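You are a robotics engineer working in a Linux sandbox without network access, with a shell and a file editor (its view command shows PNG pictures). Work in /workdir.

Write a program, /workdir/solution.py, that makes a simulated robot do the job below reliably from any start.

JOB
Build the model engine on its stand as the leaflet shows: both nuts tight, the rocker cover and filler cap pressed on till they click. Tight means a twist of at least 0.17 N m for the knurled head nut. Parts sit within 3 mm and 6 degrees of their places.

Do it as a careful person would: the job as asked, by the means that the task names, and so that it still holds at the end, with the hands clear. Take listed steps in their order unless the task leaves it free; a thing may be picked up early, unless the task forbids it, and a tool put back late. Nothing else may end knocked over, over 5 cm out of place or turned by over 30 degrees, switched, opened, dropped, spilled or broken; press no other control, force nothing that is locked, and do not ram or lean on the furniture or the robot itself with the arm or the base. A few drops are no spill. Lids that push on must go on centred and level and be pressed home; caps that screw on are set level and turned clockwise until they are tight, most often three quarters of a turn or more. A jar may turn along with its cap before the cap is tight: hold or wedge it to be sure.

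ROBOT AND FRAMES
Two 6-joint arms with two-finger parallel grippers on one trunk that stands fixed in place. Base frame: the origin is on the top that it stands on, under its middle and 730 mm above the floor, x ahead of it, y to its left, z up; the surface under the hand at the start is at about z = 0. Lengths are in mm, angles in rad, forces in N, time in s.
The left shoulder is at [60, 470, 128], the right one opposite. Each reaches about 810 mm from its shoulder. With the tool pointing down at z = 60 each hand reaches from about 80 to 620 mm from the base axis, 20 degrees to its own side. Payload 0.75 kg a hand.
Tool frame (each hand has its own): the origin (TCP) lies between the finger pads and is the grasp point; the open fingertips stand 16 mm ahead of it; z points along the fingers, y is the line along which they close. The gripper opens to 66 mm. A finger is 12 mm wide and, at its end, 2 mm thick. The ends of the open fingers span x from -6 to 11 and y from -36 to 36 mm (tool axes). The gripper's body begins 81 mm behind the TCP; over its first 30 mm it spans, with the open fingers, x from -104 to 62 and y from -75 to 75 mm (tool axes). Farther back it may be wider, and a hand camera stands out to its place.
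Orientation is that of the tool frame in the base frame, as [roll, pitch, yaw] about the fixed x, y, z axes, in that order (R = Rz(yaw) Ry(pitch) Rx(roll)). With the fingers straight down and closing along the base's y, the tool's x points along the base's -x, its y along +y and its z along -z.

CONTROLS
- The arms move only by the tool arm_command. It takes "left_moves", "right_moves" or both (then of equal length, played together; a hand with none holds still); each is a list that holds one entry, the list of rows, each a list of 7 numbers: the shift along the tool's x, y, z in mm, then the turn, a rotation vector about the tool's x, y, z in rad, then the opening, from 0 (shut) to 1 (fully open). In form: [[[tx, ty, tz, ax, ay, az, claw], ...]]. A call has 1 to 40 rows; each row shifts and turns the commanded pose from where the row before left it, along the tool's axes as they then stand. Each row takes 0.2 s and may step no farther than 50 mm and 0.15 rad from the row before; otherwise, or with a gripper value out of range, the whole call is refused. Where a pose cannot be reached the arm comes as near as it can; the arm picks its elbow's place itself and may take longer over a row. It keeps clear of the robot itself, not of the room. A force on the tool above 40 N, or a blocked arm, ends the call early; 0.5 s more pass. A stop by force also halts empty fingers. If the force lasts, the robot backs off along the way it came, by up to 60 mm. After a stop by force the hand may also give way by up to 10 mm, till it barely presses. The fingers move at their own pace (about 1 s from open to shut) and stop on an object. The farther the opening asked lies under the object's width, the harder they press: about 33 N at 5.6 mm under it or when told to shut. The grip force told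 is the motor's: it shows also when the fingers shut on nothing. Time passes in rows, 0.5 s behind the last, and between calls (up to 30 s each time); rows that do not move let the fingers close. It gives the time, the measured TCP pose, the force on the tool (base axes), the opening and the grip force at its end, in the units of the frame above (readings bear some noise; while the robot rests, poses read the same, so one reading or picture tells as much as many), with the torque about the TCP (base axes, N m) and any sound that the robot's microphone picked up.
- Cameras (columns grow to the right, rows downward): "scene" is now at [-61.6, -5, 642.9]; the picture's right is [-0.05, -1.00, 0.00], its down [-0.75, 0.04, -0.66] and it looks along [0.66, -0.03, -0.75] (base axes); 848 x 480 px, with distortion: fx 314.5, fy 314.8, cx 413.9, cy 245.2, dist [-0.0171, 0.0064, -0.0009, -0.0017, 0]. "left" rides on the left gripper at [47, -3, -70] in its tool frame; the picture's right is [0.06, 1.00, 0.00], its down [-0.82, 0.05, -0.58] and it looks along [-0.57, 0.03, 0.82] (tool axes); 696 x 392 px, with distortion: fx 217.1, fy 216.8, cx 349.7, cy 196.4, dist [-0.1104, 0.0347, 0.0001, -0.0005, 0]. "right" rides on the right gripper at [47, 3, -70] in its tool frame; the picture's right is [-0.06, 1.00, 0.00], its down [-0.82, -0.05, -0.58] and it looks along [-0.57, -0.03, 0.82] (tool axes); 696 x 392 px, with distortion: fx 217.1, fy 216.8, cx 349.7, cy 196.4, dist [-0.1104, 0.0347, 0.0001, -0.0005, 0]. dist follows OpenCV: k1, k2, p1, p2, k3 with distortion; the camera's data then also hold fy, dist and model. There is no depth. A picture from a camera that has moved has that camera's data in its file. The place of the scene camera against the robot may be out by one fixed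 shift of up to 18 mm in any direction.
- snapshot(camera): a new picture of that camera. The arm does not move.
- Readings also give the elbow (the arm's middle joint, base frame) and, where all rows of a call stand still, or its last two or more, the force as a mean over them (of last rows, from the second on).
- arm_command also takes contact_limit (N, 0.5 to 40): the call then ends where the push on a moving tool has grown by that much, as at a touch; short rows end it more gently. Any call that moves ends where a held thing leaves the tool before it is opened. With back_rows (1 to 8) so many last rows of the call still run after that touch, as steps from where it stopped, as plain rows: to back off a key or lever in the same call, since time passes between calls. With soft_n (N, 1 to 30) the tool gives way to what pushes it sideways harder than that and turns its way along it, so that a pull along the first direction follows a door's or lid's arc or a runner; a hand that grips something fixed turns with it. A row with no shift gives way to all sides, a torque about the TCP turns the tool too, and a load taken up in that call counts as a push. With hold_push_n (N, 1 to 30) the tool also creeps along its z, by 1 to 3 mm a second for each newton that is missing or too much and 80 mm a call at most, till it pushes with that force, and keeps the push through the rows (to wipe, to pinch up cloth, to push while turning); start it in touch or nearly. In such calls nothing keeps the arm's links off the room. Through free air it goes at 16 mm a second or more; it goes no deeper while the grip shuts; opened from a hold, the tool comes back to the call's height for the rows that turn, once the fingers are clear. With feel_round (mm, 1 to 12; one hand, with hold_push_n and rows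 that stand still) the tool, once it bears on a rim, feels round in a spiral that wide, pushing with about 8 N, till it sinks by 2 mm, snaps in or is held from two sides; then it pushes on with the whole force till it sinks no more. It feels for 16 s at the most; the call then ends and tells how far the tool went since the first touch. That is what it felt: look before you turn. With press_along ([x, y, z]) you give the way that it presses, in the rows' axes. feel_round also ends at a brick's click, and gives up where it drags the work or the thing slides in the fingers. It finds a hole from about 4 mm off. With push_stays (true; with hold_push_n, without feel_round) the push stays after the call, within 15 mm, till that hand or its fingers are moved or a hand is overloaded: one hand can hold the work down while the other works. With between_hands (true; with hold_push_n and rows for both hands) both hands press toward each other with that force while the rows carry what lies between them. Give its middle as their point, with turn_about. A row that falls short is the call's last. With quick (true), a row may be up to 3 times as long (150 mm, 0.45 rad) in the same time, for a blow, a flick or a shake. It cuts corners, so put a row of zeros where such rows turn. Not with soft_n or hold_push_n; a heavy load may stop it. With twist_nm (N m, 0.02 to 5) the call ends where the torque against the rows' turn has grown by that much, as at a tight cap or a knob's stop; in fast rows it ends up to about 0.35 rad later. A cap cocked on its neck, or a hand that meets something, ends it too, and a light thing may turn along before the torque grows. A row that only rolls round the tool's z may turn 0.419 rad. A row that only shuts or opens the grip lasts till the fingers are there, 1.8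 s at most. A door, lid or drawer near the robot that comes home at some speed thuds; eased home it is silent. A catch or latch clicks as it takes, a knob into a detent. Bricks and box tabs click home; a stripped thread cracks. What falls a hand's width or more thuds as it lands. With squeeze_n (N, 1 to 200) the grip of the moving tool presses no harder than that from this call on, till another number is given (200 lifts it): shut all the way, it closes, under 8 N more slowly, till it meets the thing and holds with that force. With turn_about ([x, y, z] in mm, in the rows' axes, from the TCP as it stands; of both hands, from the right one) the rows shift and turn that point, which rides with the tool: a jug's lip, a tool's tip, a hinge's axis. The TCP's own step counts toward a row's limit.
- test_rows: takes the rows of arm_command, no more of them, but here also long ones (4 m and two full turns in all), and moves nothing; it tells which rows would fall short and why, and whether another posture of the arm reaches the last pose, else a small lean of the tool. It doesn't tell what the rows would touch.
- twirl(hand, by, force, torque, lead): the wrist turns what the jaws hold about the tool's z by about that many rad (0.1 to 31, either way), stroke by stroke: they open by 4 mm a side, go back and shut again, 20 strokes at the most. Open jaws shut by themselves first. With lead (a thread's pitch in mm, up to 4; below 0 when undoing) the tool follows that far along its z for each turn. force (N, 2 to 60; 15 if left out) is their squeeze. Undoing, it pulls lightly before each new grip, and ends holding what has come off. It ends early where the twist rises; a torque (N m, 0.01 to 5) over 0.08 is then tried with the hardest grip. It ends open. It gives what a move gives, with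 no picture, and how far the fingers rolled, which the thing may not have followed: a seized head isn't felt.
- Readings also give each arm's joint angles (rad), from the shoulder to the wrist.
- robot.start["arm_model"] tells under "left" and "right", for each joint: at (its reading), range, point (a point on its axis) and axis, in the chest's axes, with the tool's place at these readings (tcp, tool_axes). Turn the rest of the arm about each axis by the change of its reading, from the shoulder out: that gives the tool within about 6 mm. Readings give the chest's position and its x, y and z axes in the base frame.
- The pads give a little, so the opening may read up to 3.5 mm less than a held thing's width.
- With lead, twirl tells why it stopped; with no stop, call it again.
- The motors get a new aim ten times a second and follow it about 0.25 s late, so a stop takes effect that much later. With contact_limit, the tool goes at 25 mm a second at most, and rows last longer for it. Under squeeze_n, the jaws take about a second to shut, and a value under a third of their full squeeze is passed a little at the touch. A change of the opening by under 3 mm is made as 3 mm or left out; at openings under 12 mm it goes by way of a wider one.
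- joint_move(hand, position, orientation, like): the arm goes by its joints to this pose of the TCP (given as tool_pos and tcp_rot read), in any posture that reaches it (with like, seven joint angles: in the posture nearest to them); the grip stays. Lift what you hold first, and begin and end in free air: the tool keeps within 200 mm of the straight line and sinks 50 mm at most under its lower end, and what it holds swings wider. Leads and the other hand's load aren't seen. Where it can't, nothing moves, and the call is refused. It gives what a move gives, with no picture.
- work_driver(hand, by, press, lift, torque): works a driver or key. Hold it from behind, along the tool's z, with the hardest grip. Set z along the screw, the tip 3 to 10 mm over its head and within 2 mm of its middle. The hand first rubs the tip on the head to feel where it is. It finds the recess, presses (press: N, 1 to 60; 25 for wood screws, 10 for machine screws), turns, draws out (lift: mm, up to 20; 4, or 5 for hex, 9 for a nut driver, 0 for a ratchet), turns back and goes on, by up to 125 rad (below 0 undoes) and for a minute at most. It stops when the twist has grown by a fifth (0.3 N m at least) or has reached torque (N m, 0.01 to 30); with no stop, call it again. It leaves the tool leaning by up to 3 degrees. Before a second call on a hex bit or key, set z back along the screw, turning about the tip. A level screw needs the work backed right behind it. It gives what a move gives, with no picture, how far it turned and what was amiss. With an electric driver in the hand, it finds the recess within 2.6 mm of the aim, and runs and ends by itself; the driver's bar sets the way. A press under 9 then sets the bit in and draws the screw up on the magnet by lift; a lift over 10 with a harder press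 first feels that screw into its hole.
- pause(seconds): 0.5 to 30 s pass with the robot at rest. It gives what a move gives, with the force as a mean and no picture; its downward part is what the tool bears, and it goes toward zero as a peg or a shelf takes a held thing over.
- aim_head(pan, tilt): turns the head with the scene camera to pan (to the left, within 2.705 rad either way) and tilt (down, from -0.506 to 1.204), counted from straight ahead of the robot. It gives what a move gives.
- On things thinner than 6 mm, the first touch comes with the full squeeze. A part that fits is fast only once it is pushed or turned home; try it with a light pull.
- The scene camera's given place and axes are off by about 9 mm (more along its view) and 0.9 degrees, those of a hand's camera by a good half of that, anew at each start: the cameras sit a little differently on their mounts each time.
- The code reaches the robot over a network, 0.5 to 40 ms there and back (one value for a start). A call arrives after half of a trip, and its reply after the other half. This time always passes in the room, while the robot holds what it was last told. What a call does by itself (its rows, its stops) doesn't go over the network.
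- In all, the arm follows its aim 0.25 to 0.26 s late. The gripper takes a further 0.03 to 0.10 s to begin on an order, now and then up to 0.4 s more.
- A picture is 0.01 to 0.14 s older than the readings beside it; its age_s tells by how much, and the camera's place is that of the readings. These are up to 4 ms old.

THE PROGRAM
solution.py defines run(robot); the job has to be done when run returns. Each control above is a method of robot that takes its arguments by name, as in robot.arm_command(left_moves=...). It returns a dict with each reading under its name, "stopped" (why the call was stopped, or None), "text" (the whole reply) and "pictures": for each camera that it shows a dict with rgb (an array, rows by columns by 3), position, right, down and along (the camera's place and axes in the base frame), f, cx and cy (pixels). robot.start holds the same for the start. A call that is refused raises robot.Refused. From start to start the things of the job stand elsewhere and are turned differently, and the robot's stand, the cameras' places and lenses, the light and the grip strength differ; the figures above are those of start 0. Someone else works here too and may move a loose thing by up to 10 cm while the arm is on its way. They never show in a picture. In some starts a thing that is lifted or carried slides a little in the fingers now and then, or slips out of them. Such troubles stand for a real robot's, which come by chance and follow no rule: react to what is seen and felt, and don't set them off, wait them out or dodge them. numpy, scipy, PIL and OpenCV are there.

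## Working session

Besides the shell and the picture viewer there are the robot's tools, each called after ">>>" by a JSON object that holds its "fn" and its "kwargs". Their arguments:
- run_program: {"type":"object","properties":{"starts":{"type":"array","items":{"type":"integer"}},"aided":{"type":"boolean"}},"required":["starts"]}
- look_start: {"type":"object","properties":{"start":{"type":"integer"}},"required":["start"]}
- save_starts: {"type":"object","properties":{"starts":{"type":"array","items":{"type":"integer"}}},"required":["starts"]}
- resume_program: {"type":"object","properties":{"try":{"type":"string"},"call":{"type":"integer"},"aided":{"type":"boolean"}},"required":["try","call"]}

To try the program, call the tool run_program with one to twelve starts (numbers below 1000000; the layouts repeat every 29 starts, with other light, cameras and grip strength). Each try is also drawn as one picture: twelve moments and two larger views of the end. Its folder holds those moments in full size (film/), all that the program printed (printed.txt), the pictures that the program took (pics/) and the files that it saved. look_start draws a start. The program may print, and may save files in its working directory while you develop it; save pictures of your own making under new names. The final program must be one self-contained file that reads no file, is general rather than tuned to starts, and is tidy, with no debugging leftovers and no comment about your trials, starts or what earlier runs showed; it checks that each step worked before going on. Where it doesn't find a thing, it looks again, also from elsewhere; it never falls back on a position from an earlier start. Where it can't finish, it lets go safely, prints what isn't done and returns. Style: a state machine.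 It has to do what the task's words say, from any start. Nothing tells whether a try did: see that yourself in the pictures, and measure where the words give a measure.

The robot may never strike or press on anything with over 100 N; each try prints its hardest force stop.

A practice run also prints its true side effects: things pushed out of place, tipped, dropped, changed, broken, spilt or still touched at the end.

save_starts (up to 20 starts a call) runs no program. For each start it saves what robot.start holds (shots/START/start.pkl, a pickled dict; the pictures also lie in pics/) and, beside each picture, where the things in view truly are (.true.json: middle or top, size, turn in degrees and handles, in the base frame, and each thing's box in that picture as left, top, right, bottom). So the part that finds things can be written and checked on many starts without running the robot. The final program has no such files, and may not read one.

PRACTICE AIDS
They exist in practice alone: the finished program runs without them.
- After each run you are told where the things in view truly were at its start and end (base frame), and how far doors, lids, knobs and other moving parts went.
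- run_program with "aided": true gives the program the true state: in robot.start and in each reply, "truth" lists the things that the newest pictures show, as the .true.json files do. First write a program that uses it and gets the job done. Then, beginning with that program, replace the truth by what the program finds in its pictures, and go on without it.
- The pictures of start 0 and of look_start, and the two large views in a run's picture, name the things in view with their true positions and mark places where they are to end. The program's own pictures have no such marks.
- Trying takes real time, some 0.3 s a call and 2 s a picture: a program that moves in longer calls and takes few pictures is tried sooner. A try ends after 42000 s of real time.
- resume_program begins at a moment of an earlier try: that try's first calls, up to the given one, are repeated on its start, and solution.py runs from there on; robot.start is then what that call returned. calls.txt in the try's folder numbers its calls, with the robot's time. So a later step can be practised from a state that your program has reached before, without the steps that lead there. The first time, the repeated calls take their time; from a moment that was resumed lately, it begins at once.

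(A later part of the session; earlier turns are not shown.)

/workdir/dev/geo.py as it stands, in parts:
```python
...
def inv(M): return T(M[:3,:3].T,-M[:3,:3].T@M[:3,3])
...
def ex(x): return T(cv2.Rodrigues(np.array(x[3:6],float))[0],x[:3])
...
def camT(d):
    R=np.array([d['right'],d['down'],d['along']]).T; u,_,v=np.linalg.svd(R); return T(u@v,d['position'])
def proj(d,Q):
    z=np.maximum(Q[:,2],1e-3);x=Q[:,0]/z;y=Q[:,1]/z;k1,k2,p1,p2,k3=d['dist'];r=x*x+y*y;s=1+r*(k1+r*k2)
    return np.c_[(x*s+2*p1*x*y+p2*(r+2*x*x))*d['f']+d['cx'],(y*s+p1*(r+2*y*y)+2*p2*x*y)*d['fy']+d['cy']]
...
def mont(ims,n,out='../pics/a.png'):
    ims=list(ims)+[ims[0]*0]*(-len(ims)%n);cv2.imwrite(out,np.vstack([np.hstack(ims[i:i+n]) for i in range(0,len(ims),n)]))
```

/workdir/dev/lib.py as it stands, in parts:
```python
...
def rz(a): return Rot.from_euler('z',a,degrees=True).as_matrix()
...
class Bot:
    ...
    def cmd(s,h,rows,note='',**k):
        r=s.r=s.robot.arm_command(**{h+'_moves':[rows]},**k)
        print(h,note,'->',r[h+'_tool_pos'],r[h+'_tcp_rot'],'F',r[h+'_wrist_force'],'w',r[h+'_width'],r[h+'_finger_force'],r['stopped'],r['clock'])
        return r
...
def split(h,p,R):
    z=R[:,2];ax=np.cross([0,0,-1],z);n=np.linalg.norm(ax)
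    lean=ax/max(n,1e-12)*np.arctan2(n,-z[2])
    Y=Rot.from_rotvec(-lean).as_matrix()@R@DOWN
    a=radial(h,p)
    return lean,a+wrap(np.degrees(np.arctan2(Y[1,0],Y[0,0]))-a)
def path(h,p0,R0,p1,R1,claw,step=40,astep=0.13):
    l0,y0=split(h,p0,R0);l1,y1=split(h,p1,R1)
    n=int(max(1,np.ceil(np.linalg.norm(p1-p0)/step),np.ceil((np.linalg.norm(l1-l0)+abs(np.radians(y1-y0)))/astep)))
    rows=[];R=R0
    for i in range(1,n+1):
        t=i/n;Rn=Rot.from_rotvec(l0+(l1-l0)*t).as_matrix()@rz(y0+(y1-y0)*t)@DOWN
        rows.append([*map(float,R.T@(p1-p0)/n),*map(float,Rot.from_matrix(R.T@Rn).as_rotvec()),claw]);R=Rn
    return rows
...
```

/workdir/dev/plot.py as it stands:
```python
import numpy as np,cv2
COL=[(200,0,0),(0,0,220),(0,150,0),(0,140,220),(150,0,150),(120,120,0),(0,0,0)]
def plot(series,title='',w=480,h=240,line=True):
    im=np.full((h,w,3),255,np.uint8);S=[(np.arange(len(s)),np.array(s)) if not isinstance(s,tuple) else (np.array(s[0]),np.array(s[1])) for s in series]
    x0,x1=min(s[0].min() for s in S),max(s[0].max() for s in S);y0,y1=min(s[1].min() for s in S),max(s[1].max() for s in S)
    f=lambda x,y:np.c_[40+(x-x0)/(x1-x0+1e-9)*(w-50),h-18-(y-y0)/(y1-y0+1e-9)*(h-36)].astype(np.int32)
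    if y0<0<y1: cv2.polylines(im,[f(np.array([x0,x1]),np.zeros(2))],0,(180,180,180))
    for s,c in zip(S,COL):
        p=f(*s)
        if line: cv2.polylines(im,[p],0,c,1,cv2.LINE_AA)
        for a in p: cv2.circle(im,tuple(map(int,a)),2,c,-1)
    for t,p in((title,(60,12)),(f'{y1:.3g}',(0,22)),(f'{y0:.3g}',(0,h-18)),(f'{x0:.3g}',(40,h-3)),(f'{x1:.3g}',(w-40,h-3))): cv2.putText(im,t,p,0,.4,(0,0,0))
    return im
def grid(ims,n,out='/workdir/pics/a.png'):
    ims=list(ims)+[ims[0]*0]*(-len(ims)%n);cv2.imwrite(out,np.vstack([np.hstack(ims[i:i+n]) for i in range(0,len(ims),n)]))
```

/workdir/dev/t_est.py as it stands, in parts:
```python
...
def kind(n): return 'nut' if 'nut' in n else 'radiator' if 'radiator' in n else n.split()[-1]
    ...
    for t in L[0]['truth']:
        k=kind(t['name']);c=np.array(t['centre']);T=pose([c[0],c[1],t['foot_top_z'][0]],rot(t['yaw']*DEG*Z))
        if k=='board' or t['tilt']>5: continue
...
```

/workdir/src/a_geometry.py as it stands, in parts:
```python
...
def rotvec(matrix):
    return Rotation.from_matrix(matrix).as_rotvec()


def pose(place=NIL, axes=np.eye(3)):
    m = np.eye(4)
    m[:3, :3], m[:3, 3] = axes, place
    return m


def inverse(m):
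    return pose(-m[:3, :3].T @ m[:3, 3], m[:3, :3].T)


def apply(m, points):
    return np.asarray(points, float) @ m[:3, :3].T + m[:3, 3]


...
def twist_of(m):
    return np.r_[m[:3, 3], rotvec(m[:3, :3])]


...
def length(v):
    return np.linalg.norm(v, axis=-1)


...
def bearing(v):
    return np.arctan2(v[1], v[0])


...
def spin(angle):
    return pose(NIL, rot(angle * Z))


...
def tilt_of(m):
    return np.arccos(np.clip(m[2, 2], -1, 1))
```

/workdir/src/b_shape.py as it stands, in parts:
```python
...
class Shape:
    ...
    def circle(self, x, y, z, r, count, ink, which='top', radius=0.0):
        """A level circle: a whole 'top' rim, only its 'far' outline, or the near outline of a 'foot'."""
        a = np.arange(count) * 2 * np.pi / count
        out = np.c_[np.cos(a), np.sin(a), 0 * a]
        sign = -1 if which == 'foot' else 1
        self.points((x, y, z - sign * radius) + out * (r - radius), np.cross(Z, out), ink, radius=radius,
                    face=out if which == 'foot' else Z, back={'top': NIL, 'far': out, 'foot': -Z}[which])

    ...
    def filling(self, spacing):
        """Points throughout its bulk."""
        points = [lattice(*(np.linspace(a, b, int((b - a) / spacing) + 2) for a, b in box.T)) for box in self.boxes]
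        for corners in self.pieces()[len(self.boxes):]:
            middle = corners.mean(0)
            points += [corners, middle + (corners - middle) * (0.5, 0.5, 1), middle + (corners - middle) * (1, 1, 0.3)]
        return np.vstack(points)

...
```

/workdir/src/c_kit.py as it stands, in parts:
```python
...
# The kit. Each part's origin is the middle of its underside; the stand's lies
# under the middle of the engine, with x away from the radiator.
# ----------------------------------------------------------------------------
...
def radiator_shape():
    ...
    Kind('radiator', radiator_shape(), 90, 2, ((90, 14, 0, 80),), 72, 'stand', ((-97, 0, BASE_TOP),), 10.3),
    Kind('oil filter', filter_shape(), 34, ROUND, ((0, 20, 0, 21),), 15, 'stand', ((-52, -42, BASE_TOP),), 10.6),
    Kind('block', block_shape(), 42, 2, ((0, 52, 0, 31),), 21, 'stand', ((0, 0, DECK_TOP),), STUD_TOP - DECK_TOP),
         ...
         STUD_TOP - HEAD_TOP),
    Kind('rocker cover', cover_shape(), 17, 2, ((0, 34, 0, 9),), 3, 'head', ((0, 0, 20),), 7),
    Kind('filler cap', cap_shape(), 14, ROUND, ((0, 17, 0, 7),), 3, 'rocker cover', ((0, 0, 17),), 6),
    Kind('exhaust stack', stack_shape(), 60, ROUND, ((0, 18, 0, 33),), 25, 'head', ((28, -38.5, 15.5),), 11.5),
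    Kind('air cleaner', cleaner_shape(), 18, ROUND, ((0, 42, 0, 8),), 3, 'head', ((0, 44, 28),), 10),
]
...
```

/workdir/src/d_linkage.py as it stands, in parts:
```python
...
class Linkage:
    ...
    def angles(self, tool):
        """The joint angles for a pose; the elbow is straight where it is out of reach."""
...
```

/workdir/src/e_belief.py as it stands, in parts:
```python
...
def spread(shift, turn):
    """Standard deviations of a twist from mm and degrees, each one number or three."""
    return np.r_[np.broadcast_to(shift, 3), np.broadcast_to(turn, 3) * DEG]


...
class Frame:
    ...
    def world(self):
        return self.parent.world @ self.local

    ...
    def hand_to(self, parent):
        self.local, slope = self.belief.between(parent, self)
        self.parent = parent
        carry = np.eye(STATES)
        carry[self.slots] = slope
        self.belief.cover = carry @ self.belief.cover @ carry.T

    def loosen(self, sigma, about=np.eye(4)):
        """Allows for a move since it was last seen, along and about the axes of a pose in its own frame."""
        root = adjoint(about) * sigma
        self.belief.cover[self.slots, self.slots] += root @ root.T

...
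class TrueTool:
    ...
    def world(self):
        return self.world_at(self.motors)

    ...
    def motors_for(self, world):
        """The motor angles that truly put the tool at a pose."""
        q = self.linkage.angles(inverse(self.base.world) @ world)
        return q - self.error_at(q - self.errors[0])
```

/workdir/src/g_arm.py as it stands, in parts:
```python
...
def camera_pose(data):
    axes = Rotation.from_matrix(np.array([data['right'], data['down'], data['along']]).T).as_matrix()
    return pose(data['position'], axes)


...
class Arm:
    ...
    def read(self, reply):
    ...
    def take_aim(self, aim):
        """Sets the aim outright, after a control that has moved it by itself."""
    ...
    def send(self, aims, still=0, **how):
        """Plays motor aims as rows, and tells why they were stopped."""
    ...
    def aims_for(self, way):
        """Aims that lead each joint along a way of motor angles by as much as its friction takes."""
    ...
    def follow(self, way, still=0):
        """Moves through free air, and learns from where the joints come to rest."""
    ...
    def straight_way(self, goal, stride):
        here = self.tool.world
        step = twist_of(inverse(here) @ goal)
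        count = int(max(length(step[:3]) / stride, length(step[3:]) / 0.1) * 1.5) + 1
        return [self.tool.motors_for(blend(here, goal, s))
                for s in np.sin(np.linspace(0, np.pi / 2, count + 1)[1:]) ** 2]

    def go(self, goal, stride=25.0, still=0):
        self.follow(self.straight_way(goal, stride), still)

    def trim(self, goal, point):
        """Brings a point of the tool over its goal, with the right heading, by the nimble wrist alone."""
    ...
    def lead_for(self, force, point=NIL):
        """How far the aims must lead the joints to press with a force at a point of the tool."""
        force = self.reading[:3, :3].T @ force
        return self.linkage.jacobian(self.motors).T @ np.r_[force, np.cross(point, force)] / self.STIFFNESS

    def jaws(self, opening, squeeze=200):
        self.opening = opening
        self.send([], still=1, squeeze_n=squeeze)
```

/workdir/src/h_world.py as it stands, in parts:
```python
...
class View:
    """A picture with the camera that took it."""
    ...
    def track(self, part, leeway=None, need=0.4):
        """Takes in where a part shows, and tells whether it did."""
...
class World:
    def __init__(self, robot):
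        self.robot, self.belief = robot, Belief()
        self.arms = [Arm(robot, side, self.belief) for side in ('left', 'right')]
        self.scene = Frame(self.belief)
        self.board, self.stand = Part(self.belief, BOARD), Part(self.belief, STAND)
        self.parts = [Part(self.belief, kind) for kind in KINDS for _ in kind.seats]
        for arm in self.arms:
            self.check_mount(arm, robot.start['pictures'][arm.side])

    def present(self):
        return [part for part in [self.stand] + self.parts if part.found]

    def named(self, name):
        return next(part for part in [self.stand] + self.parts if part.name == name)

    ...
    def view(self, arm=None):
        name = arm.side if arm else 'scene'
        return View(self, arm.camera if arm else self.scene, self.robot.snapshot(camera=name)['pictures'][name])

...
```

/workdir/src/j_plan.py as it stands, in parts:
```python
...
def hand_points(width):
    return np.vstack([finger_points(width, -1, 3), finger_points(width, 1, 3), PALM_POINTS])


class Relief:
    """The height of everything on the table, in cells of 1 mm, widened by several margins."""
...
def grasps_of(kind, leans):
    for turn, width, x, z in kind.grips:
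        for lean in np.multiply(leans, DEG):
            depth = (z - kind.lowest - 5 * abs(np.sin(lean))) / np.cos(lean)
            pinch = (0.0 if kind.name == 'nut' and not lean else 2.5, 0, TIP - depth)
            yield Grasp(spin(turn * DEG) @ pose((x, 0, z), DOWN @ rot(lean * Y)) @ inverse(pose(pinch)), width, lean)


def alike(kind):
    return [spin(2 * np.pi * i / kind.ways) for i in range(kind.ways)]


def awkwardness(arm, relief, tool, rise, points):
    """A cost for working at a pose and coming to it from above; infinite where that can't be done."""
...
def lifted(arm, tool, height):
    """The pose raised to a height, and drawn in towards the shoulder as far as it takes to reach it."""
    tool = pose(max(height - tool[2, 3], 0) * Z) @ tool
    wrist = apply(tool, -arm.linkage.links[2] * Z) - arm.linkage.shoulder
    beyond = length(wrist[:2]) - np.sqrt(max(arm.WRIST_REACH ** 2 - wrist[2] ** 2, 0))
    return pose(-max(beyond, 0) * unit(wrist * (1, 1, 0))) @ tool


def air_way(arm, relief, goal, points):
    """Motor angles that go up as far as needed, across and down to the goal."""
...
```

```bash
cd /workdir && cat > dev/harness.py <<'E'
import sys,pickle,time,os,traceback,glob
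import numpy as np
sys.path[:0]=['/workdir/src']
import h_world as hw
np.set_printoptions(suppress=True,linewidth=220,precision=1)
class Rec:
    def __init__(s,robot,n=0):
        s._r=robot;s.Refused=robot.Refused;s.n=n;s.calls=[];s.views=[];s.truth=robot.start.get('truth') or [];s.start={k:v for k,v in robot.start.items() if k!='truth'};s.clock=robot.start.get('clock',0);s.t0=time.time()
    def __getattr__(s,name):
        if name.startswith('_'): raise AttributeError(name)
        def f(**k):
            s.n+=1
            try: r=dict(getattr(s._r,name)(**k))
            except s.Refused as e: print(f'  [{s.n}] REFUSED',name,e);raise
            t=r.pop('truth',None)
            if t and name=='snapshot': s.truth=t
            s.clock=r.get('clock',s.clock);s.calls.append((s.n,name,k,{a:b for a,b in r.items() if a!='pictures'},t))
            extra={a:b for a,b in r.items() if not a.startswith(('left','right','chest','head','clock','text','pictures','stopped','stops so'))}
            if r.get('stopped') or extra: print(f'  [{s.n}] {name}',r.get('stopped'),extra)
            return r
        return f
    def __reduce__(s): return (current,())
REC=[None]
def current(): return REC[0]
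_vi=hw.View.__init__
def vi(self,world,camera,data):
    _vi(self,world,camera,data);r=REC[0]
    if r is not None:
        flush();r.last=(r.n,'scene' if camera is world.scene else [a.side for a in world.arms if a.camera is camera][0],self)
def flush():
    r=REC[0];l=r.__dict__.pop('last',None)
    if l: r.views.append((l[0],l[1],[(p.name,f.outline.pixels.astype('f4'),getattr(f,'hits',None),f.share,f.surprise,f.relative,getattr(f,'good',None)) for p,f in l[2].fits.items() if f.count>=14],l[2].camera.world))
hw.View.__init__=vi
def fits(v): return ' '.join(f'{p.name[-6:]}:{f.count},{f.share:.2f},{f.surprise:.1f}'+('' if getattr(f,'good',1) else '!') for p,f in v.fits.items() if f.count>=14)
def checkpoint(obj): os.makedirs('ck',exist_ok=True);pickle.dump(obj,open(f'ck/{REC[0].n}.pkl','wb'))
def main(robot,body,resume=None):
    sys.stdout=open('log.txt','w',buffering=1);r=REC[0]=Rec(robot,resume[1] if resume else 0)
    try: body(r,pickle.load(open(f'/workdir/runs/{resume[0]}/ck/{resume[1]}.pkl','rb')) if resume else None)
    except Exception: traceback.print_exc(file=sys.stdout);print('CRASH',file=sys.__stdout__)
    flush();pickle.dump((r.calls,r.views),open('rec.pkl','wb'));print('END',r.n,r.clock,round(time.time()-r.t0),round(time.process_time()))
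E
cat > dev/ov.py <<'E'
# usage: ov.py run [-z zoom] [-c cols] [-p partname] [-n] calls...
import sys,pickle,glob,cv2,numpy as np,argparse
sys.path.insert(0,'/workdir/dev')
from plot import grid
ap=argparse.ArgumentParser();ap.add_argument('run');ap.add_argument('calls',nargs='+');ap.add_argument('-z',type=float,default=1);ap.add_argument('-c',type=int,default=2);ap.add_argument('-p');ap.add_argument('-n',action='store_true');ap.add_argument('-s',type=int,default=400);a=ap.parse_args()
d=sorted(glob.glob(f'/workdir/runs/{a.run}*'))[-1] if not glob.glob(f'/workdir/runs/{a.run}') else f'/workdir/runs/{a.run}';V={v[0]:v for v in pickle.load(open(d+'/rec.pkl','rb'))[1]};ims=[];ns=[]
for c in a.calls: ns+=[n for n in V if int(c.split('-')[0])<=n<=int(c.split('-')[-1])]
for n in ns:
    _,cam,fs=V[n][:3];im=cv2.imread(f'{d}/pics/{n:03d}_{cam}.png');im=(255*(im/255.)**.75).astype(np.uint8);z=a.z;o=np.zeros(2);size=(int(696*z),int(392*z))
    if cam=='scene': o=np.array([76,44.])
    if a.p:
        f=[f for f in fs if a.p in f[0]];size=(a.s,a.s);o=((f[0][1].min(0)+f[0][1].max(0))/2 if f else np.array([348,150]))-a.s/2/z
    im=cv2.warpAffine(im,np.array([[z,0,-o[0]*z],[0,z,-o[1]*z]],float),size,flags=cv2.INTER_CUBIC if z>1 else cv2.INTER_AREA)
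    for f in ([] if a.n else fs):
        for p,h in zip((f[1]-o)*z,f[2] if f[2] is not None else np.ones(len(f[1]))): cv2.circle(im,(int(p[0]*16),int(p[1]*16)),12 if z<=1 else 18,((0,255,0) if f[6] is not False else (0,255,255)) if h>.5 else (255,0,255),-1,cv2.LINE_AA,4)
    if cam!='scene': im=cv2.rotate(im,cv2.ROTATE_180)
    cv2.putText(im,str(n),(4,16),0,.6,(0,255,255),2);ims.append(im)
grid(ims,min(a.c,len(ims)))
E
cat > dev/mech.py <<'E'
from harness import *
from j_plan import *
import harness
PARK={'left':pose((270,380,230),DOWN),'right':pose((300,-400,230),DOWN)}
MOVED=spread((25,25,1),(1,1,8))
def tname(n):
    for k in KINDS[::-1]+[STAND]:
        if (k.name in n and not(k.name=='head' and ('gasket' in n or 'nut' in n))): return k.name
def tpose(t):
    k=tname(t['name']);c=t['centre'];T=pose([c[0],c[1],t['foot_top_z'][0]],rot(t['yaw']*DEG*Z))
    return T@pose(8*X) if k=='stand' else T@pose(-3.5*Y) if k=='head' else T
class Mech:
    def __init__(s,robot):
        s.robot=robot;s.w=w=World(robot);s.i=0
        for a in w.arms: a.take_aim(a.linkage.angles(PARK[a.side]))
        robot.aim_head(pan=0,tilt=1.0);d=robot.snapshot(camera='scene')['pictures']['scene'];w.scene.put(GROUND,camera_pose(d),spread((7,7,11),.7))
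        for t in robot.truth:
            k=tname(t['name'])
            if not k: continue
            p=next(p for p in [w.stand]+w.parts if p.name==k and not p.found);p.put(GROUND,tpose(t),spread((2,2,.4),(.2,.2,1.5)));p.found=True
        g=w.named('gasket').world;w.board.put(GROUND,pose(g[:3,3]*(1,1,0),g[:3,:3])@spin(90*DEG)@pose((-30,-212,0)),spread((3,3,.1),(.01,.01,1)))
        v=View(w,w.scene,d)
        for p in [w.stand,w.named('block'),w.named('head'),w.named('gasket'),w.named('rocker cover'),w.board]: v.track(p)
        print(fits(v))
    def look(s,arm,*focus,tag=''):
        w=s.w;v=w.view(arm)
        for p,lee in focus: v.track(p,lee)
        for p in w.present():
            if p not in v.fits and p.kind.ways<3 and not isinstance(p.parent,TrueTool) and (arm is None or length((inverse(arm.camera.world)@p.world)[:3,3])<300): v.track(p,None,.5)
        print(f'  [{s.robot.n}] {tag} look',fits(v));return v
    def truth(s,p):
        c=apply(p.world,Z*p.kind.height/2);ts=[t for t in s.robot.truth if tname(t['name'])==p.name]
        if ts: t=min(ts,key=lambda t:length(t['centre']-c));return f"true {t['centre']} {t['foot_top_z']} y{t['yaw']} T{t['tilt']} | me {apply(p.world,(-8*(p.name=='stand'),3.5*(p.name=='head'),0)) } y{bearing(p.world[:3,0])/DEG:.1f} T{tilt_of(p.world)/DEG:.1f}"
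    def fly(s,arm,goal,held=None):
        pts=hand_points(arm.opening if held is None else arm.width)
        if held: pts=np.vstack([pts,apply(held.local,held.shape.filling(10))])
        arm.follow(air_way(arm,Relief(s.w,[held]),goal,pts),1)
    def plan(s,part,seat):
        w=s.w;relief=Relief(w,[part]);k=part.kind;best=(np.inf,)
        low=pose(Z*{'piston':32,'gasket':5}.get(k.name,0))@seat
        for arm in w.arms:
            for g in grasps_of(k,(0,) if k.name=='nut' else (0,10,-10,20,-20,30,-30)):
                p1,p2=hand_points(g.wide if k.name!='head' else 33),hand_points(g.width+7)
                a=min(((awkwardness(arm,relief,part.world@t@g.tool,60,p1),i) for i,t in enumerate(alike(k))))
                if a[0]==np.inf: continue
                b=min(((awkwardness(arm,relief,low@t@g.tool,k.depth+12-(low-seat)[2,3],p2)+(k.name=='nut')*.3*abs(arm.tool.motors_for(low@t@g.tool)[5]),i) for i,t in enumerate(alike(k))))
                c=a[0]+b[0]+abs(g.lean)*3
                if c<best[0]: best=(c,arm,g,alike(k)[a[1]],alike(k)[b[1]])
        print('plan',k.name,best[0],best[1].side,best[2].lean/DEG);return best[1:]
    def pick(s,arm,part,g,t):
        w=s.w;k=part.kind;arm.opening=g.wide if k.name!='head' else 33
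        goal0=part.world@t@g.tool
        def goal():
            T=part.world@t@g.tool
            return T if k.ways<3 else part.world@t@spin(rotvec(goal0[:3,:3]@T[:3,:3].T)[2])@g.tool
        up=k.height-k.lowest
        s.fly(arm,pose((up+45)*Z)@goal());s.look(arm,(part,MOVED),tag='over')
        arm.go(pose((up+8)*Z)@goal(),still=1);s.look(arm,(part,MOVED),tag='near');print('   miss',twist_of(inverse(goal())@arm.tool.world)*(1,1,1,57,57,57))
        arm.go(pose(3*Z)@goal(),12,1);s.look(arm,(part,spread(2,1)),tag='at');print('   miss',twist_of(inverse(goal())@arm.tool.world)*(1,1,1,57,57,57))
        arm.go(goal());print('   miss',twist_of(inverse(goal())@arm.tool.world)*(1,1,1,57,57,57),arm.force)
        if length((goal()-arm.tool.world)[:2,3])>.7: arm.trim(goal(),12*Z)
        ideal=inverse(goal())@part.world;print('   miss',twist_of(inverse(goal())@arm.tool.world)*(1,1,1,57,57,57),arm.force)
        arm.jaws(0,12 if k.name=='gasket' else 200);print('   width',arm.width,arm.reply[arm.side+'_finger_force'],s.robot.clock)
        part.hand_to(arm.tool);about=inverse(part.local)@pose(12*Z);part.loosen(spread((.7,1.5,.5),(1,1,1.5)),about);part.pin(arm.tool,ideal,spread((50,.2,50),(1,90,.4)),about)
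        s.ideal=ideal;s.about=about
        s.look(arm,(part,spread(2,4)),tag='shut');s.inhand(arm,part)
        arm.go(pose(35*Z)@arm.tool.world,12,1);part.loosen(spread((.3,.05,.3),(.2,1,.1)),about);s.look(arm,(part,spread(3,6)),tag='lifted');s.inhand(arm,part)
    def inhand(s,arm,part): print('   inhand',twist_of(inverse(s.ideal@s.about)@part.local@s.about)*(1,1,1,57,57,57),arm.width,arm.force,s.truth(part))
    def place(s,arm,part,host,at,g,t):
        w=s.w;k=part.kind
        turn=t@g.tool@s.ideal
        def seat(h):
            T=host.world@pose(at)@turn@pose(h*Z)
            return T@spin(rotvec(T[:3,:3].T@part.world[:3,:3])[2]) if k.ways>2 and s.there else T
        tool=lambda h:seat(h)@inverse(part.local);s.there=False
        def miss():
            m=inverse(host.world@pose(at))@part.world;return np.r_[m[:3,3],rotvec(seat(0)[:3,:3].T@part.world[:3,:3])/DEG]
        def look(tag):
            part.loosen(spread((.15,.03,.15),(.1,.4,.05)),s.about);s.look(arm,(part,spread(3,6)),(host,spread((3,3,.3),(.2,.2,2))),tag=tag)
        s.fly(arm,lifted(arm,tool(k.depth+12),tool(k.depth+30)[2,3]),part);s.there=True;look('hover');s.inhand(arm,part)
        if k.name in('block','head','gasket'):
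            for side in(-1,1):
                T=lifted(arm,pose(side*55*host.world[:3,1])@tool(k.depth+22),0);arm.go(T,still=1);look('side')
            arm.go(lifted(arm,tool(k.depth+22),0))
        arm.go(tool(k.depth+9),10,1);look('9');print('   miss',miss())
        if k.name in('block','head','gasket'): s.look(None,(part,None),tag='scene');print('   miss',miss())
        arm.go(tool(k.depth+3),5,1);look('3');print('   miss',miss(),s.truth(part))
        for i in range(5):
            m=miss()
            if length(m[:2])+abs(m[5])*(k.ways<3)<.4: break
            arm.trim(pose((seat(m[2])-part.world)[:3,3])@part.world@spin(-m[5]*DEG)@inverse(part.local),part.local[:3,3]);print('   trim',miss())
        checkpoint(s)
        def down(h,stride=4):
            m=miss();arm.send(arm.aims_for(arm.straight_way(pose((h-m[2])*host.world[:3,2])@arm.tool.world,stride)),2);print(f'   [{s.robot.n}] down to {h:.1f}',miss(),arm.force)
        down(k.depth-5)
        if miss()[2]>k.depth-2.5: down(k.depth-7)
        look('entered');print(s.truth(part))
        if miss()[2]>k.depth-2.5 and k.name!='nut':
            arm.send([],3,hold_push_n=8,feel_round=3,press_along=(arm.tool.world[:3,:3].T@-Z).tolist());arm.aim_known=False;print('   feel',miss(),arm.force);look('felt');print(s.truth(part))
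        rest={'piston':32,'gasket':5}.get(k.name,0)
        for i in range(6):
            before=miss()[2];down(max(rest-1.5,before-20),8)
            if before-miss()[2]<1 or miss()[2]<rest+.7: break
        look('down');s.inhand(arm,part)
        if k.name in('rocker cover','filler cap','exhaust stack','air cleaner','oil filter','radiator'):
            a0=arm.aim
            for f in (8,16,28) if k.name in('rocker cover','filler cap') else (8,):
                arm.send([a0+arm.lead_for(-f*Z*x,part.local[:3,3]) for x in(.7,1)],2);print('   press',f,miss(),arm.force)
            arm.send([a0]);look('pressed');s.inhand(arm,part)
        if k.name=='nut':
            for i in range(4):
                r=s.robot.twirl(hand=arm.side,by=7,force=20,torque=.22,lead=1.0);arm.read(r);arm.aim_known=False;arm.opening=arm.width;print('   twirl',r['clock'],miss(),arm.force,arm.width);s.look(arm);print(s.truth(part),s.truth(w.stand))
                if r['stopped']: break
        part.hand_to(host);arm.jaws(g.width+8);part.loosen(spread((.5,.5,.5),1));part.local=part.local@pose(-rest*Z);part.loosen(spread((0,0,rest/4),0))
        arm.go(lifted(arm,arm.tool.world,arm.tool.world[2,3]+45),12,1);s.look(arm,(w.stand,spread((3,3,.3),(.2,.2,2))),(part,spread(3,4)),tag='done');print('   DONE',k.name,miss(),s.truth(part),'\n   stand',s.truth(w.stand),s.robot.clock)
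    def run(s,last=99):
        w=s.w;steps=[(k,at) for k in KINDS for at in k.seats]
        while s.i<min(last,len(steps)):
            checkpoint(s);print(f'=== step {s.i} at call {s.robot.n}')
            k,at=steps[s.i];s.i+=1;host=w.named(k.host);part=next((p for p in w.parts if p.kind.name==k.name and p.found and p.seat is None),None)
            if part is None: continue
            arm,g,t0,t1=s.plan(part,host.world@pose(at))
            for o in w.arms:
                if o is not arm and length((o.tool.world-PARK[o.side])[:3,3])>40: s.fly(o,PARK[o.side])
            s.pick(arm,part,g,t0);s.place(arm,part,host,at,g,t1);part.seat=at
def body(robot,s,last=99):
    if s:
        for p in s.w.parts: p.kind=KIND[p.name];p.shape=p.kind.shape
        s.w.stand.shape=STAND.shape
    (s or Mech(robot)).run(last)
E
cat > solution.py <<'E'
import sys; sys.path[:0]=['/workdir/dev']
import harness,mech
def run(robot): harness.main(robot,lambda r,s:mech.body(r,s,4))
E
```

```text
(no output)
```

>>> {"fn": "run_program", "kwargs": {"starts": [0], "aided": true}}

```text
start 0: the program ran to its end; ended at 58 s after 41 calls; force stops 0; side effects: engine radiator is still touched; picture: runs/010_start0/film.png
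truly, at the start (base frame, mm): engine display stand middle [251.0, -35.0, 70.0], turned 23.0 degrees; model engine block middle [455.0, 153.0, 30.0], turned -90.0 degrees; model piston middle [228.0, 156.0, 21.0], turned -90.0 degrees; model piston middle [249.0, 97.0, 21.0], turned 94.0 degrees; model piston middle [537.0, 340.0, 12.0], turned -63.0 degrees; model piston middle [295.0, 154.0, 21.0], turned 113.0 degrees; model head gasket middle [370.0, 153.0, 19.0], turned -90.0 degrees; model cylinder head middle [439.0, -264.0, 28.0], turned -90.0 degrees; model air cleaner middle [488.0, -399.0, 18.0], turned -121.0 degrees; model exhaust stack middle [334.0, -250.0, 39.0], turned -57.0 degrees; model radiator core middle [430.0, 271.0, 54.0], turned -90.0 degrees; model oil filter middle [199.0, 209.0, 26.0], turned 88.0 degrees; knurled head nut middle [214.0, -359.0, 16.0], turned 41.0 degrees; knurled head nut middle [317.0, -192.0, 16.0], turned -154.0 degrees; model rocker cover middle [300.0, -396.0, 21.0], turned 31.0 degrees; model filler cap middle [253.0, -299.0, 16.0], turned 89.0 degrees
truly, at the end (base frame, mm): engine display stand middle [252.0, -35.0, 70.0], turned 23.0 degrees; model engine block middle [455.0, 153.0, 30.0], turned -90.0 degrees; model piston middle [228.0, 156.0, 21.0], turned -90.0 degrees; model piston middle [249.0, 97.0, 21.0], turned 94.0 degrees; model piston middle [537.0, 340.0, 12.0], turned -63.0 degrees; model piston middle [295.0, 154.0, 21.0], turned 113.0 degrees; model head gasket middle [370.0, 153.0, 19.0], turned -90.0 degrees; model cylinder head middle [439.0, -264.0, 28.0], turned -90.0 degrees; model air cleaner middle [488.0, -399.0, 18.0], turned -121.0 degrees; model exhaust stack middle [334.0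, -250.0, 39.0], turned -57.0 degrees; model radiator core middle [183.0, -61.0, 117.0], turned -157.0 degrees; model oil filter middle [199.0, 209.0, 26.0], turned 88.0 degrees; knurled head nut middle [214.0, -359.0, 16.0], turned 41.0 degrees; knurled head nut middle [317.0, -192.0, 16.0], turned -154.0 degrees; model rocker cover middle [300.0, -396.0, 21.0], turned 31.0 degrees; model filler cap middle [253.0, -299.0, 16.0], turned 89.0 degrees
CRASH
```

```bash
cd /workdir && cat $(ls -d runs/* | tail -1)/log.txt | cut -c1-210
```

```text
  [4] snapshot None {'taken': ''}
stand:396,0.86,3.0 block:292,0.86,2.3 head:301,0.83,1.0 gasket:224,0.88,0.4  cover:120,0.86,1.3 board:259,0.97,2.0
=== step 0 at call 4
plan radiator 1.2473877439797034 left -10.0
  [6] snapshot None {'taken': ''}
  [6] over look diator:97,0.64,4.4 block:292,0.58,10.2! gasket:57,0.62,5.8!
  [8] snapshot None {'taken': ''}
  [8] near look diator:108,0.66,4.1 block:268,0.36,6.2! gasket:40,0.95,2.1
   miss [ -7.2  -2.5 -23.5  -0.3  -0.4  -0.1]
  [10] snapshot None {'taken': ''}
  [10] at look diator:123,0.51,3.0 block:220,0.60,11.5! gasket:40,0.87,1.3
   miss [-2.2 -1.3 -3.2 -0.2 -0.1  0.1]
   miss [ 1.5 -0.7 -0.6  0.   0.3  0.1] [ 4.6 -3.1 -0.3]
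   miss [-0.2  1.6 -1.2 -0.2 -0.2  0.1] [ 3.4 -2.2 -1.3]
   width 12.9 32.7 13.9
  [14] snapshot None {'taken': ''}
  [14] shut look diator:96,0.55,4.1 block:241,0.49,7.0! gasket:36,0.96,1.4
   inhand [ 2.9  0.1  0.5  2.2 -0.3 -0.4] 12.9 [ 4.5 -3.1  0.5] true [430.0, 273.0, 54.0] [9.0, 99.0] y-90.0 T2 | me [431.  271.7   9.2] y-90.7 T1.9
  [16] snapshot None {'taken': ''}
  [16] lifted look diator:86,0.65,2.1 block:281,0.70,9.0! gasket:60,0.73,2.6
   inhand [ 2.9  0.1  0.1  2.3 -2.2 -0.5] 12.9 [-0.6 -0.5 -3.2] true [428.0, 272.0, 88.0] [42.0, 133.0] y-90.0 T2 | me [428.8 269.8  41.3] y-90.8 T2.4
  [18] snapshot None {'taken': ''}
  [18] hover look diator:76,0.53,1.6 stand:269,0.59,10.4!
   inhand [ 2.6 -0.4  1.4  5.3 -1.8 -0.5] 12.7 [-0.6  5.3 -1.2] true [175.0, -64.0, 99.0] [54.0, 145.0] y-158.0 T0 | me [166.1 -71.8  62.2] y-157.3 T3.0
  [20] snapshot None {'taken': ''}
  [20] 9 look diator:59,0.40,2.0 stand:247,0.27,2.9!
   miss [-6.   2.2 21.4 -2.  -3.4  0.4]
  [22] snapshot None {'taken': ''}
  [22] 3 look diator:62,0.42,2.7 stand:251,0.34,5.5!
   miss [-5.5 -2.1 21.8  1.5 -0.6 -0.2] true [175.0, -64.0, 80.0] [33.0, 126.0] y-157.0 T6 | me [166.3 -73.9  43.2] y-157.2 T1.5
   trim [-5.1 -0.6 22.   1.3  0.2 -0.5]
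   trim [-4.4  0.7 22.2  1.2  0.6 -0.2]
   trim [-4.6  1.1 21.5  1.1  0.8 -0.3]
   trim [-4.3  0.8 21.6  1.4  1.2 -0.2]
   trim [-3.   1.3 22.   1.5  2.1 -0.3]
   [28] down to 5.3 [-2.4 -1.3 21.6  2.8  2.2 -0.5] [-6.  -2.3 20.5]
   [29] down to 3.3 [-1.7 -5.7 21.9  4.7  2.6 -0.7] [-4.5 -1.8 21.5]
  [30] snapshot None {'taken': ''}
  [30] entered look diator:59,0.43,2.4 stand:273,0.30,3.4!
true [174.0, -63.0, 80.0] [34.0, 126.0] y-157.0 T7 | me [174.1 -69.4  43.8] y-158.0 T5.7
  [31] arm_command None {'the left tool went since the first touch': [-0.2, 0.0, -0.8]}
   feel [ 4.1  0.7 21.9 -0.9  6.  -0.2] [-2.2 -7.9 13. ]
  [32] snapshot None {'taken': ''}
  [32] felt look diator:82,0.47,2.5 stand:279,0.31,3.7!
true [174.0, -63.0, 79.0] [33.0, 126.0] y-157.0 T7 | me [179.5 -66.3  47.3] y-154.6 T11.3
   [34] down to 5.8 [10.3 -4.2 26.2  6.2 10.9  1.8] [-5.1  0.4 20.9]
  [35] snapshot None {'taken': ''}
  [35] down look diator:94,0.48,1.4 stand:261,0.28,3.3!
   inhand [ 5.7  0.7 -2.9  1.8  2.1 -1.5] 13.0 [-5.1  0.4 20.9] true [175.0, -63.0, 80.0] [34.0, 126.0] y-156.0 T7 | me [178.9 -66.4  47.6] y-154.6 T10.7
   press 8 [ 8.8 -0.5 26.1  3.3 10.   2. ] [-5.8  1.8 26. ]
  [38] snapshot None {'taken': ''}
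  [38] pressed look diator:94,0.43,0.5 stand:257,0.35,4.3!
   inhand [ 5.7  0.8 -2.9  1.8  2.  -1.5] 13.0 [-3.4  1.5 19.4] true [175.0, -64.0, 80.0] [34.0, 126.0] y-156.0 T7 | me [179.1 -66.9  47.5] y-154.6 T10.8
  [41] snapshot None {'taken': ''}
  [41] done look stand:221,0.20,3.4! diator:110,0.23,3.2!
   DONE radiator [ 9.  -0.7 26.1  3.5 10.1  2. ] true [183.0, -61.0, 117.0] [70.0, 163.0] y-157.0 T11 | me [179.1 -66.9  47.5] y-154.6 T10.8 
   stand true [252.0, -35.0, 70.0] [9.0, 130.0] y23.0 T0 | me [252.5 -34.9   9.6] y23.1 T0.1 58.1
=== step 1 at call 41
Traceback (most recent call last):
  File "/workdir/dev/harness.py", line 38, in main
    try: body(r,pickle.load(open(f'/workdir/runs/{resume[0]}/ck/{resume[1]}.pkl','rb')) if resume else None)
         ~~~~^^^^^^^^^^^^^^^^^^^^^^^^^^^^^^^^^^^^^^^^^^^^^^^^^^^^^^^^^^^^^^^^^^^^^^^^^^^^^^^^^^^^^^^^^^^^^^^
  File "solution.py", line 3, in <lambda>
    def run(robot): harness.main(robot,lambda r,s:mech.body(r,s,4))
                                                  ~~~~~~~~~^^^^^^^
  File "/workdir/dev/mech.py", line 130, in body
    (s or Mech(robot)).run(last)
    ~~~~~~~~~~~~~~~~~~~~~~^^^^^^
  File "/workdir/dev/mech.py", line 122, in run
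    arm,g,t0,t1=s.plan(part,host.world@pose(at))
                ~~~~~~^^^^^^^^^^^^^^^^^^^^^^^^^^
  File "/workdir/dev/mech.py", line 49, in plan
    print('plan',k.name,best[0],best[1].side,best[2].lean/DEG);return best[1:]
                                ~~~~^^^
IndexError: tuple index out of range
END 41 58.1 172 6
```

```bash
cd /workdir && python3 dev/ov.py 010 6 8 10 14 18 22 -c 2
```

```text
[ WARN:0@0.090] global loadsave.cpp:275 findDecoder imread_('/workdir/runs/010_start0/pics/006_left.png'): can't open/read file: check file path/integrity
Traceback (most recent call last):
  File "/workdir/dev/ov.py", line 9, in <module>
    _,cam,fs=V[n][:3];im=cv2.imread(f'{d}/pics/{n:03d}_{cam}.png');im=(255*(im/255.)**.75).astype(np.uint8);z=a.z;o=np.zeros(2);size=(int(696*z),int(392*z))
                                                                            ~~^~~~~
TypeError: unsupported operand type(s) for /: 'NoneType' and 'float'
```

View /workdir/pics/a.png

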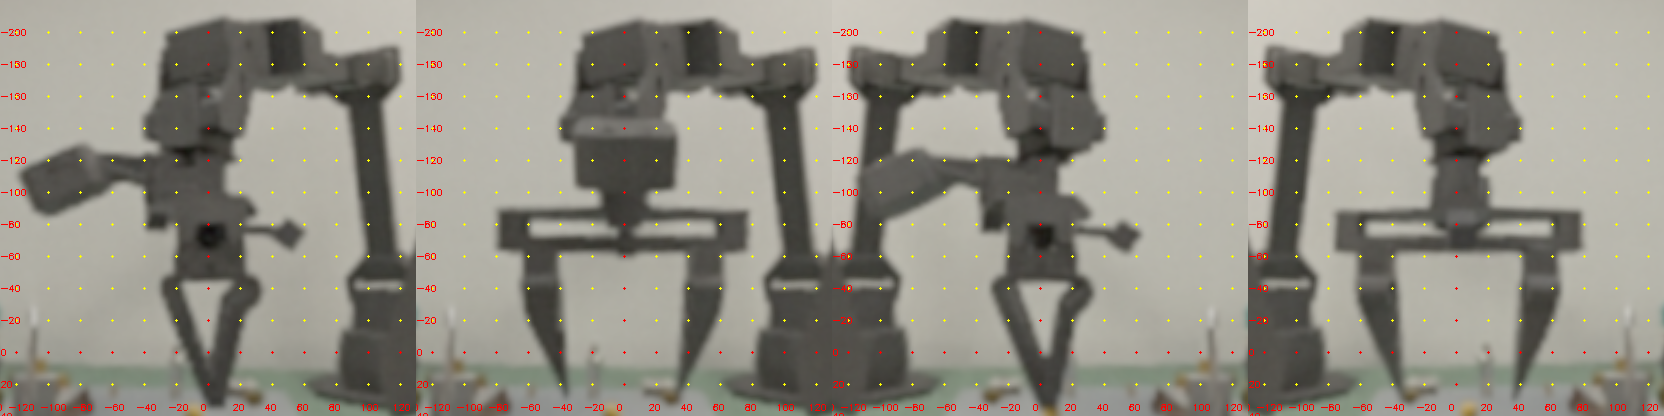

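```bash
cd /workdir && ls runs/010_start0/pics/*.png | xargs -n1 basename | tr '\n' ' '; head -8 runs/010_start0/calls.txt; ls -la --time-style=full-iso runs/010_start0/pics/*.png | awk '{print $7,$9}' | cut -c1-10,40-
```

```text
000_left.png 000_right.png 000_scene.png 005_scene.png 007_left.png 009_left.png 012_left.png 016_left.png 018_left.png 021_left.png 023_left.png 025_left.png 035_left.png 038_left.png 041_left.png 045_left.png 048_left.png 1 2.8 s joint_move
2 4.1 s joint_move
3 5.2 s aim_head
4 5.2 s snapshot
5 7.8 s arm_command
6 7.8 s snapshot
7 9.3 s arm_command
8 9.3 s snapshot
00:00:00.0/000_left.png
00:00:00.0/000_right.png
00:00:00.0/000_scene.png
00:00:00.0/005_scene.png
00:00:00.0/007_left.png
00:00:00.0/009_left.png
00:00:00.0/012_left.png
00:00:00.0/016_left.png
00:00:00.0/018_left.png
00:00:00.0/021_left.png
00:00:00.0/023_left.png
00:00:00.0/025_left.png
00:00:00.0/035_left.png
00:00:00.0/038_left.png
00:00:00.0/041_left.png
00:00:00.0/045_left.png
00:00:00.0/048_left.png
```

```bash
cd /workdir && cat > dev/runs.py <<'E'
import glob,pickle,json,cv2,numpy as np,os
def rundir(r): return f'/workdir/runs/{r}' if os.path.isdir(f'/workdir/runs/{r}') else sorted(glob.glob(f'/workdir/runs/{r}*'))[-1]
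class Run:
    def __init__(s,r):
        s.d=rundir(r);s.calls,s.views=pickle.load(open(s.d+'/rec.pkl','rb'));s.by={c[0]:c for c in s.calls}
        fs=sorted(glob.glob(s.d+'/pics/*.png'),key=lambda f:int(os.path.basename(f).split('_')[0]));sn=[c[0] for c in s.calls if c[1]=='snapshot'];s.files=dict(zip(sn,fs[len(fs)-len(sn):]))
    def pic(s,n):
        d=json.load(open(s.files[n][:-3]+'json'));d['rgb']=cv2.imread(s.files[n])[...,::-1].copy();return d
E
sed -i "s|^d=sorted.*|from runs import Run;R=Run(a.run);V={v[0]:v for v in R.views};ims=[];ns=[]|; s|cv2.imread(f'{d}/pics/{n:03d}_{cam}.png')|cv2.imread(R.files[n])|" dev/ov.py && sed -i "s/'stopped','stops so'/'stopped','stops so','taken'/" dev/harness.py && python3 dev/ov.py 010 6 8 10 14 18 22 -c 2
```

```text
(no output)
```

View /workdir/pics/a.png

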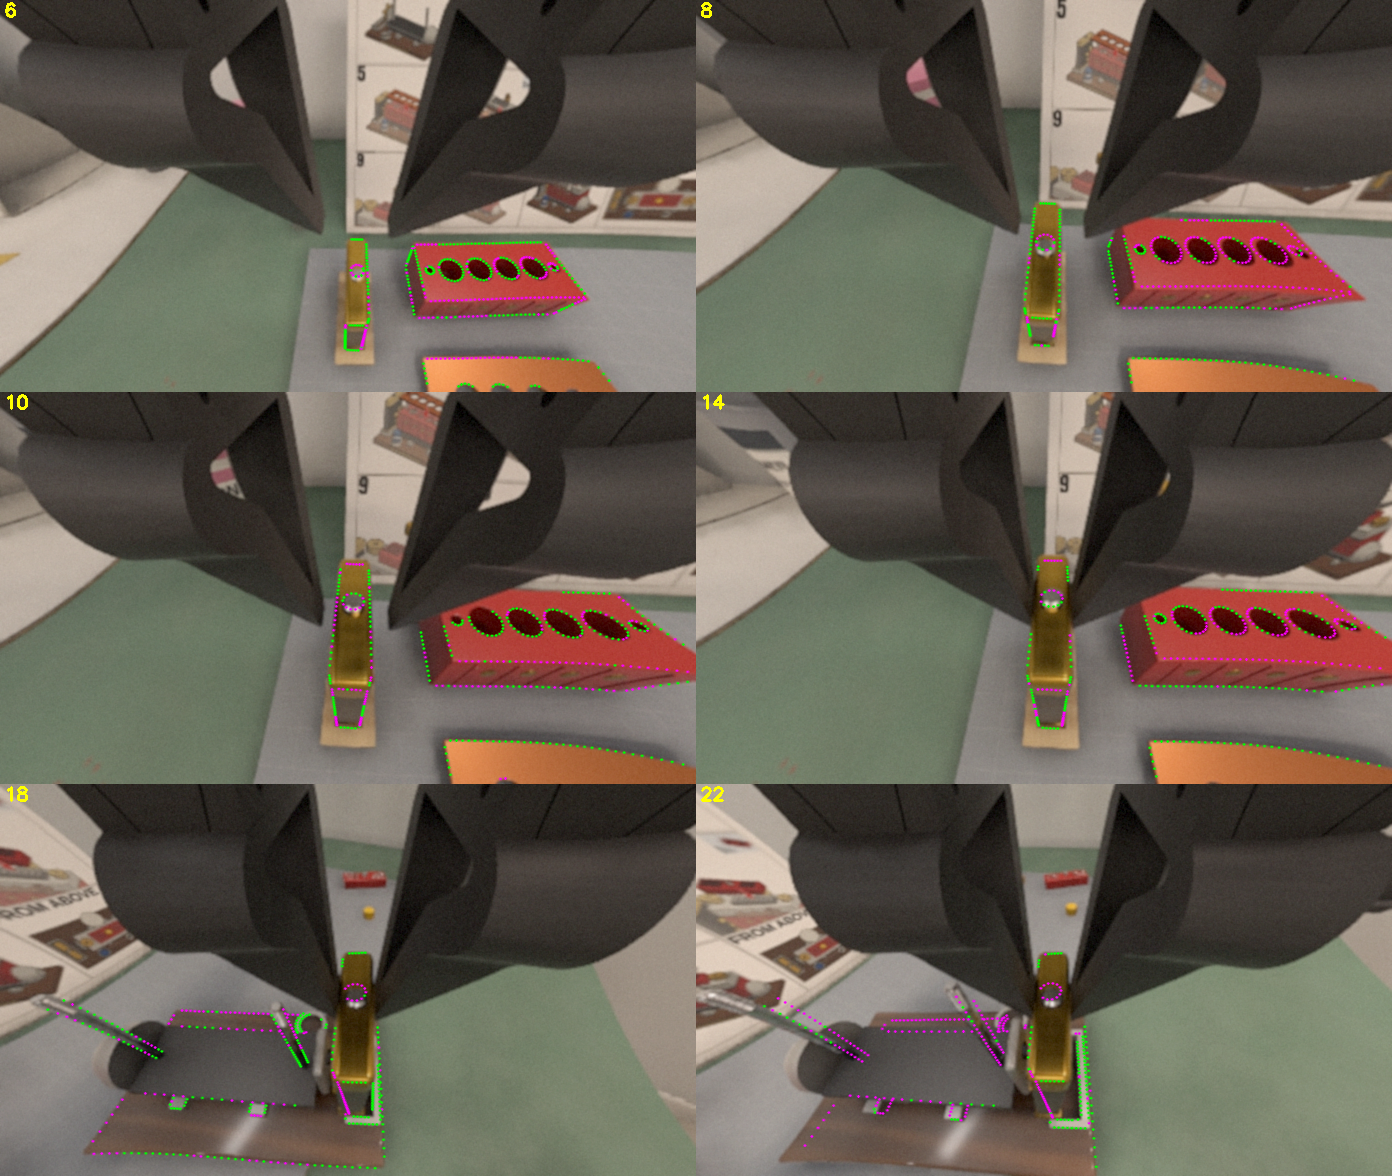

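```bash
cd /workdir/dev && export OMP_NUM_THREADS=1 && cat > /tmp/t.py <<'E'
import sys;sys.path.insert(0,'/workdir/dev')
from geo import *
import c_kit
L=[e for e in pickle.load(open('../runs/006_start21/log.pkl','rb')) if e['tag']=='radiator']
m=c_kit.radiator_shape();m.__class__=M;S=T(rz(-90),(452,283,9));ims=[]
for e in L:
    d=e['pic'];C=inv(S)@camT(d)@ex(np.r_[.8,-5,-.3,-.005,-.015,.017]);c=proj(d,ap(inv(C),[[0,0,50]]))[0]-(50,70)
    im=cv2.warpAffine((255*(d['rgb'][...,::-1]/255)**.6).astype(np.uint8),np.array([[3,0,-c[0]*3],[0,3,-c[1]*3]],float),(300,420),flags=cv2.INTER_CUBIC);ims.append(cv2.rotate(im,cv2.ROTATE_180))
mont([ims[i] for i in(0,2,4,5,6)],5)
E
python3 /tmp/t.py
```

```text
(no output)
```

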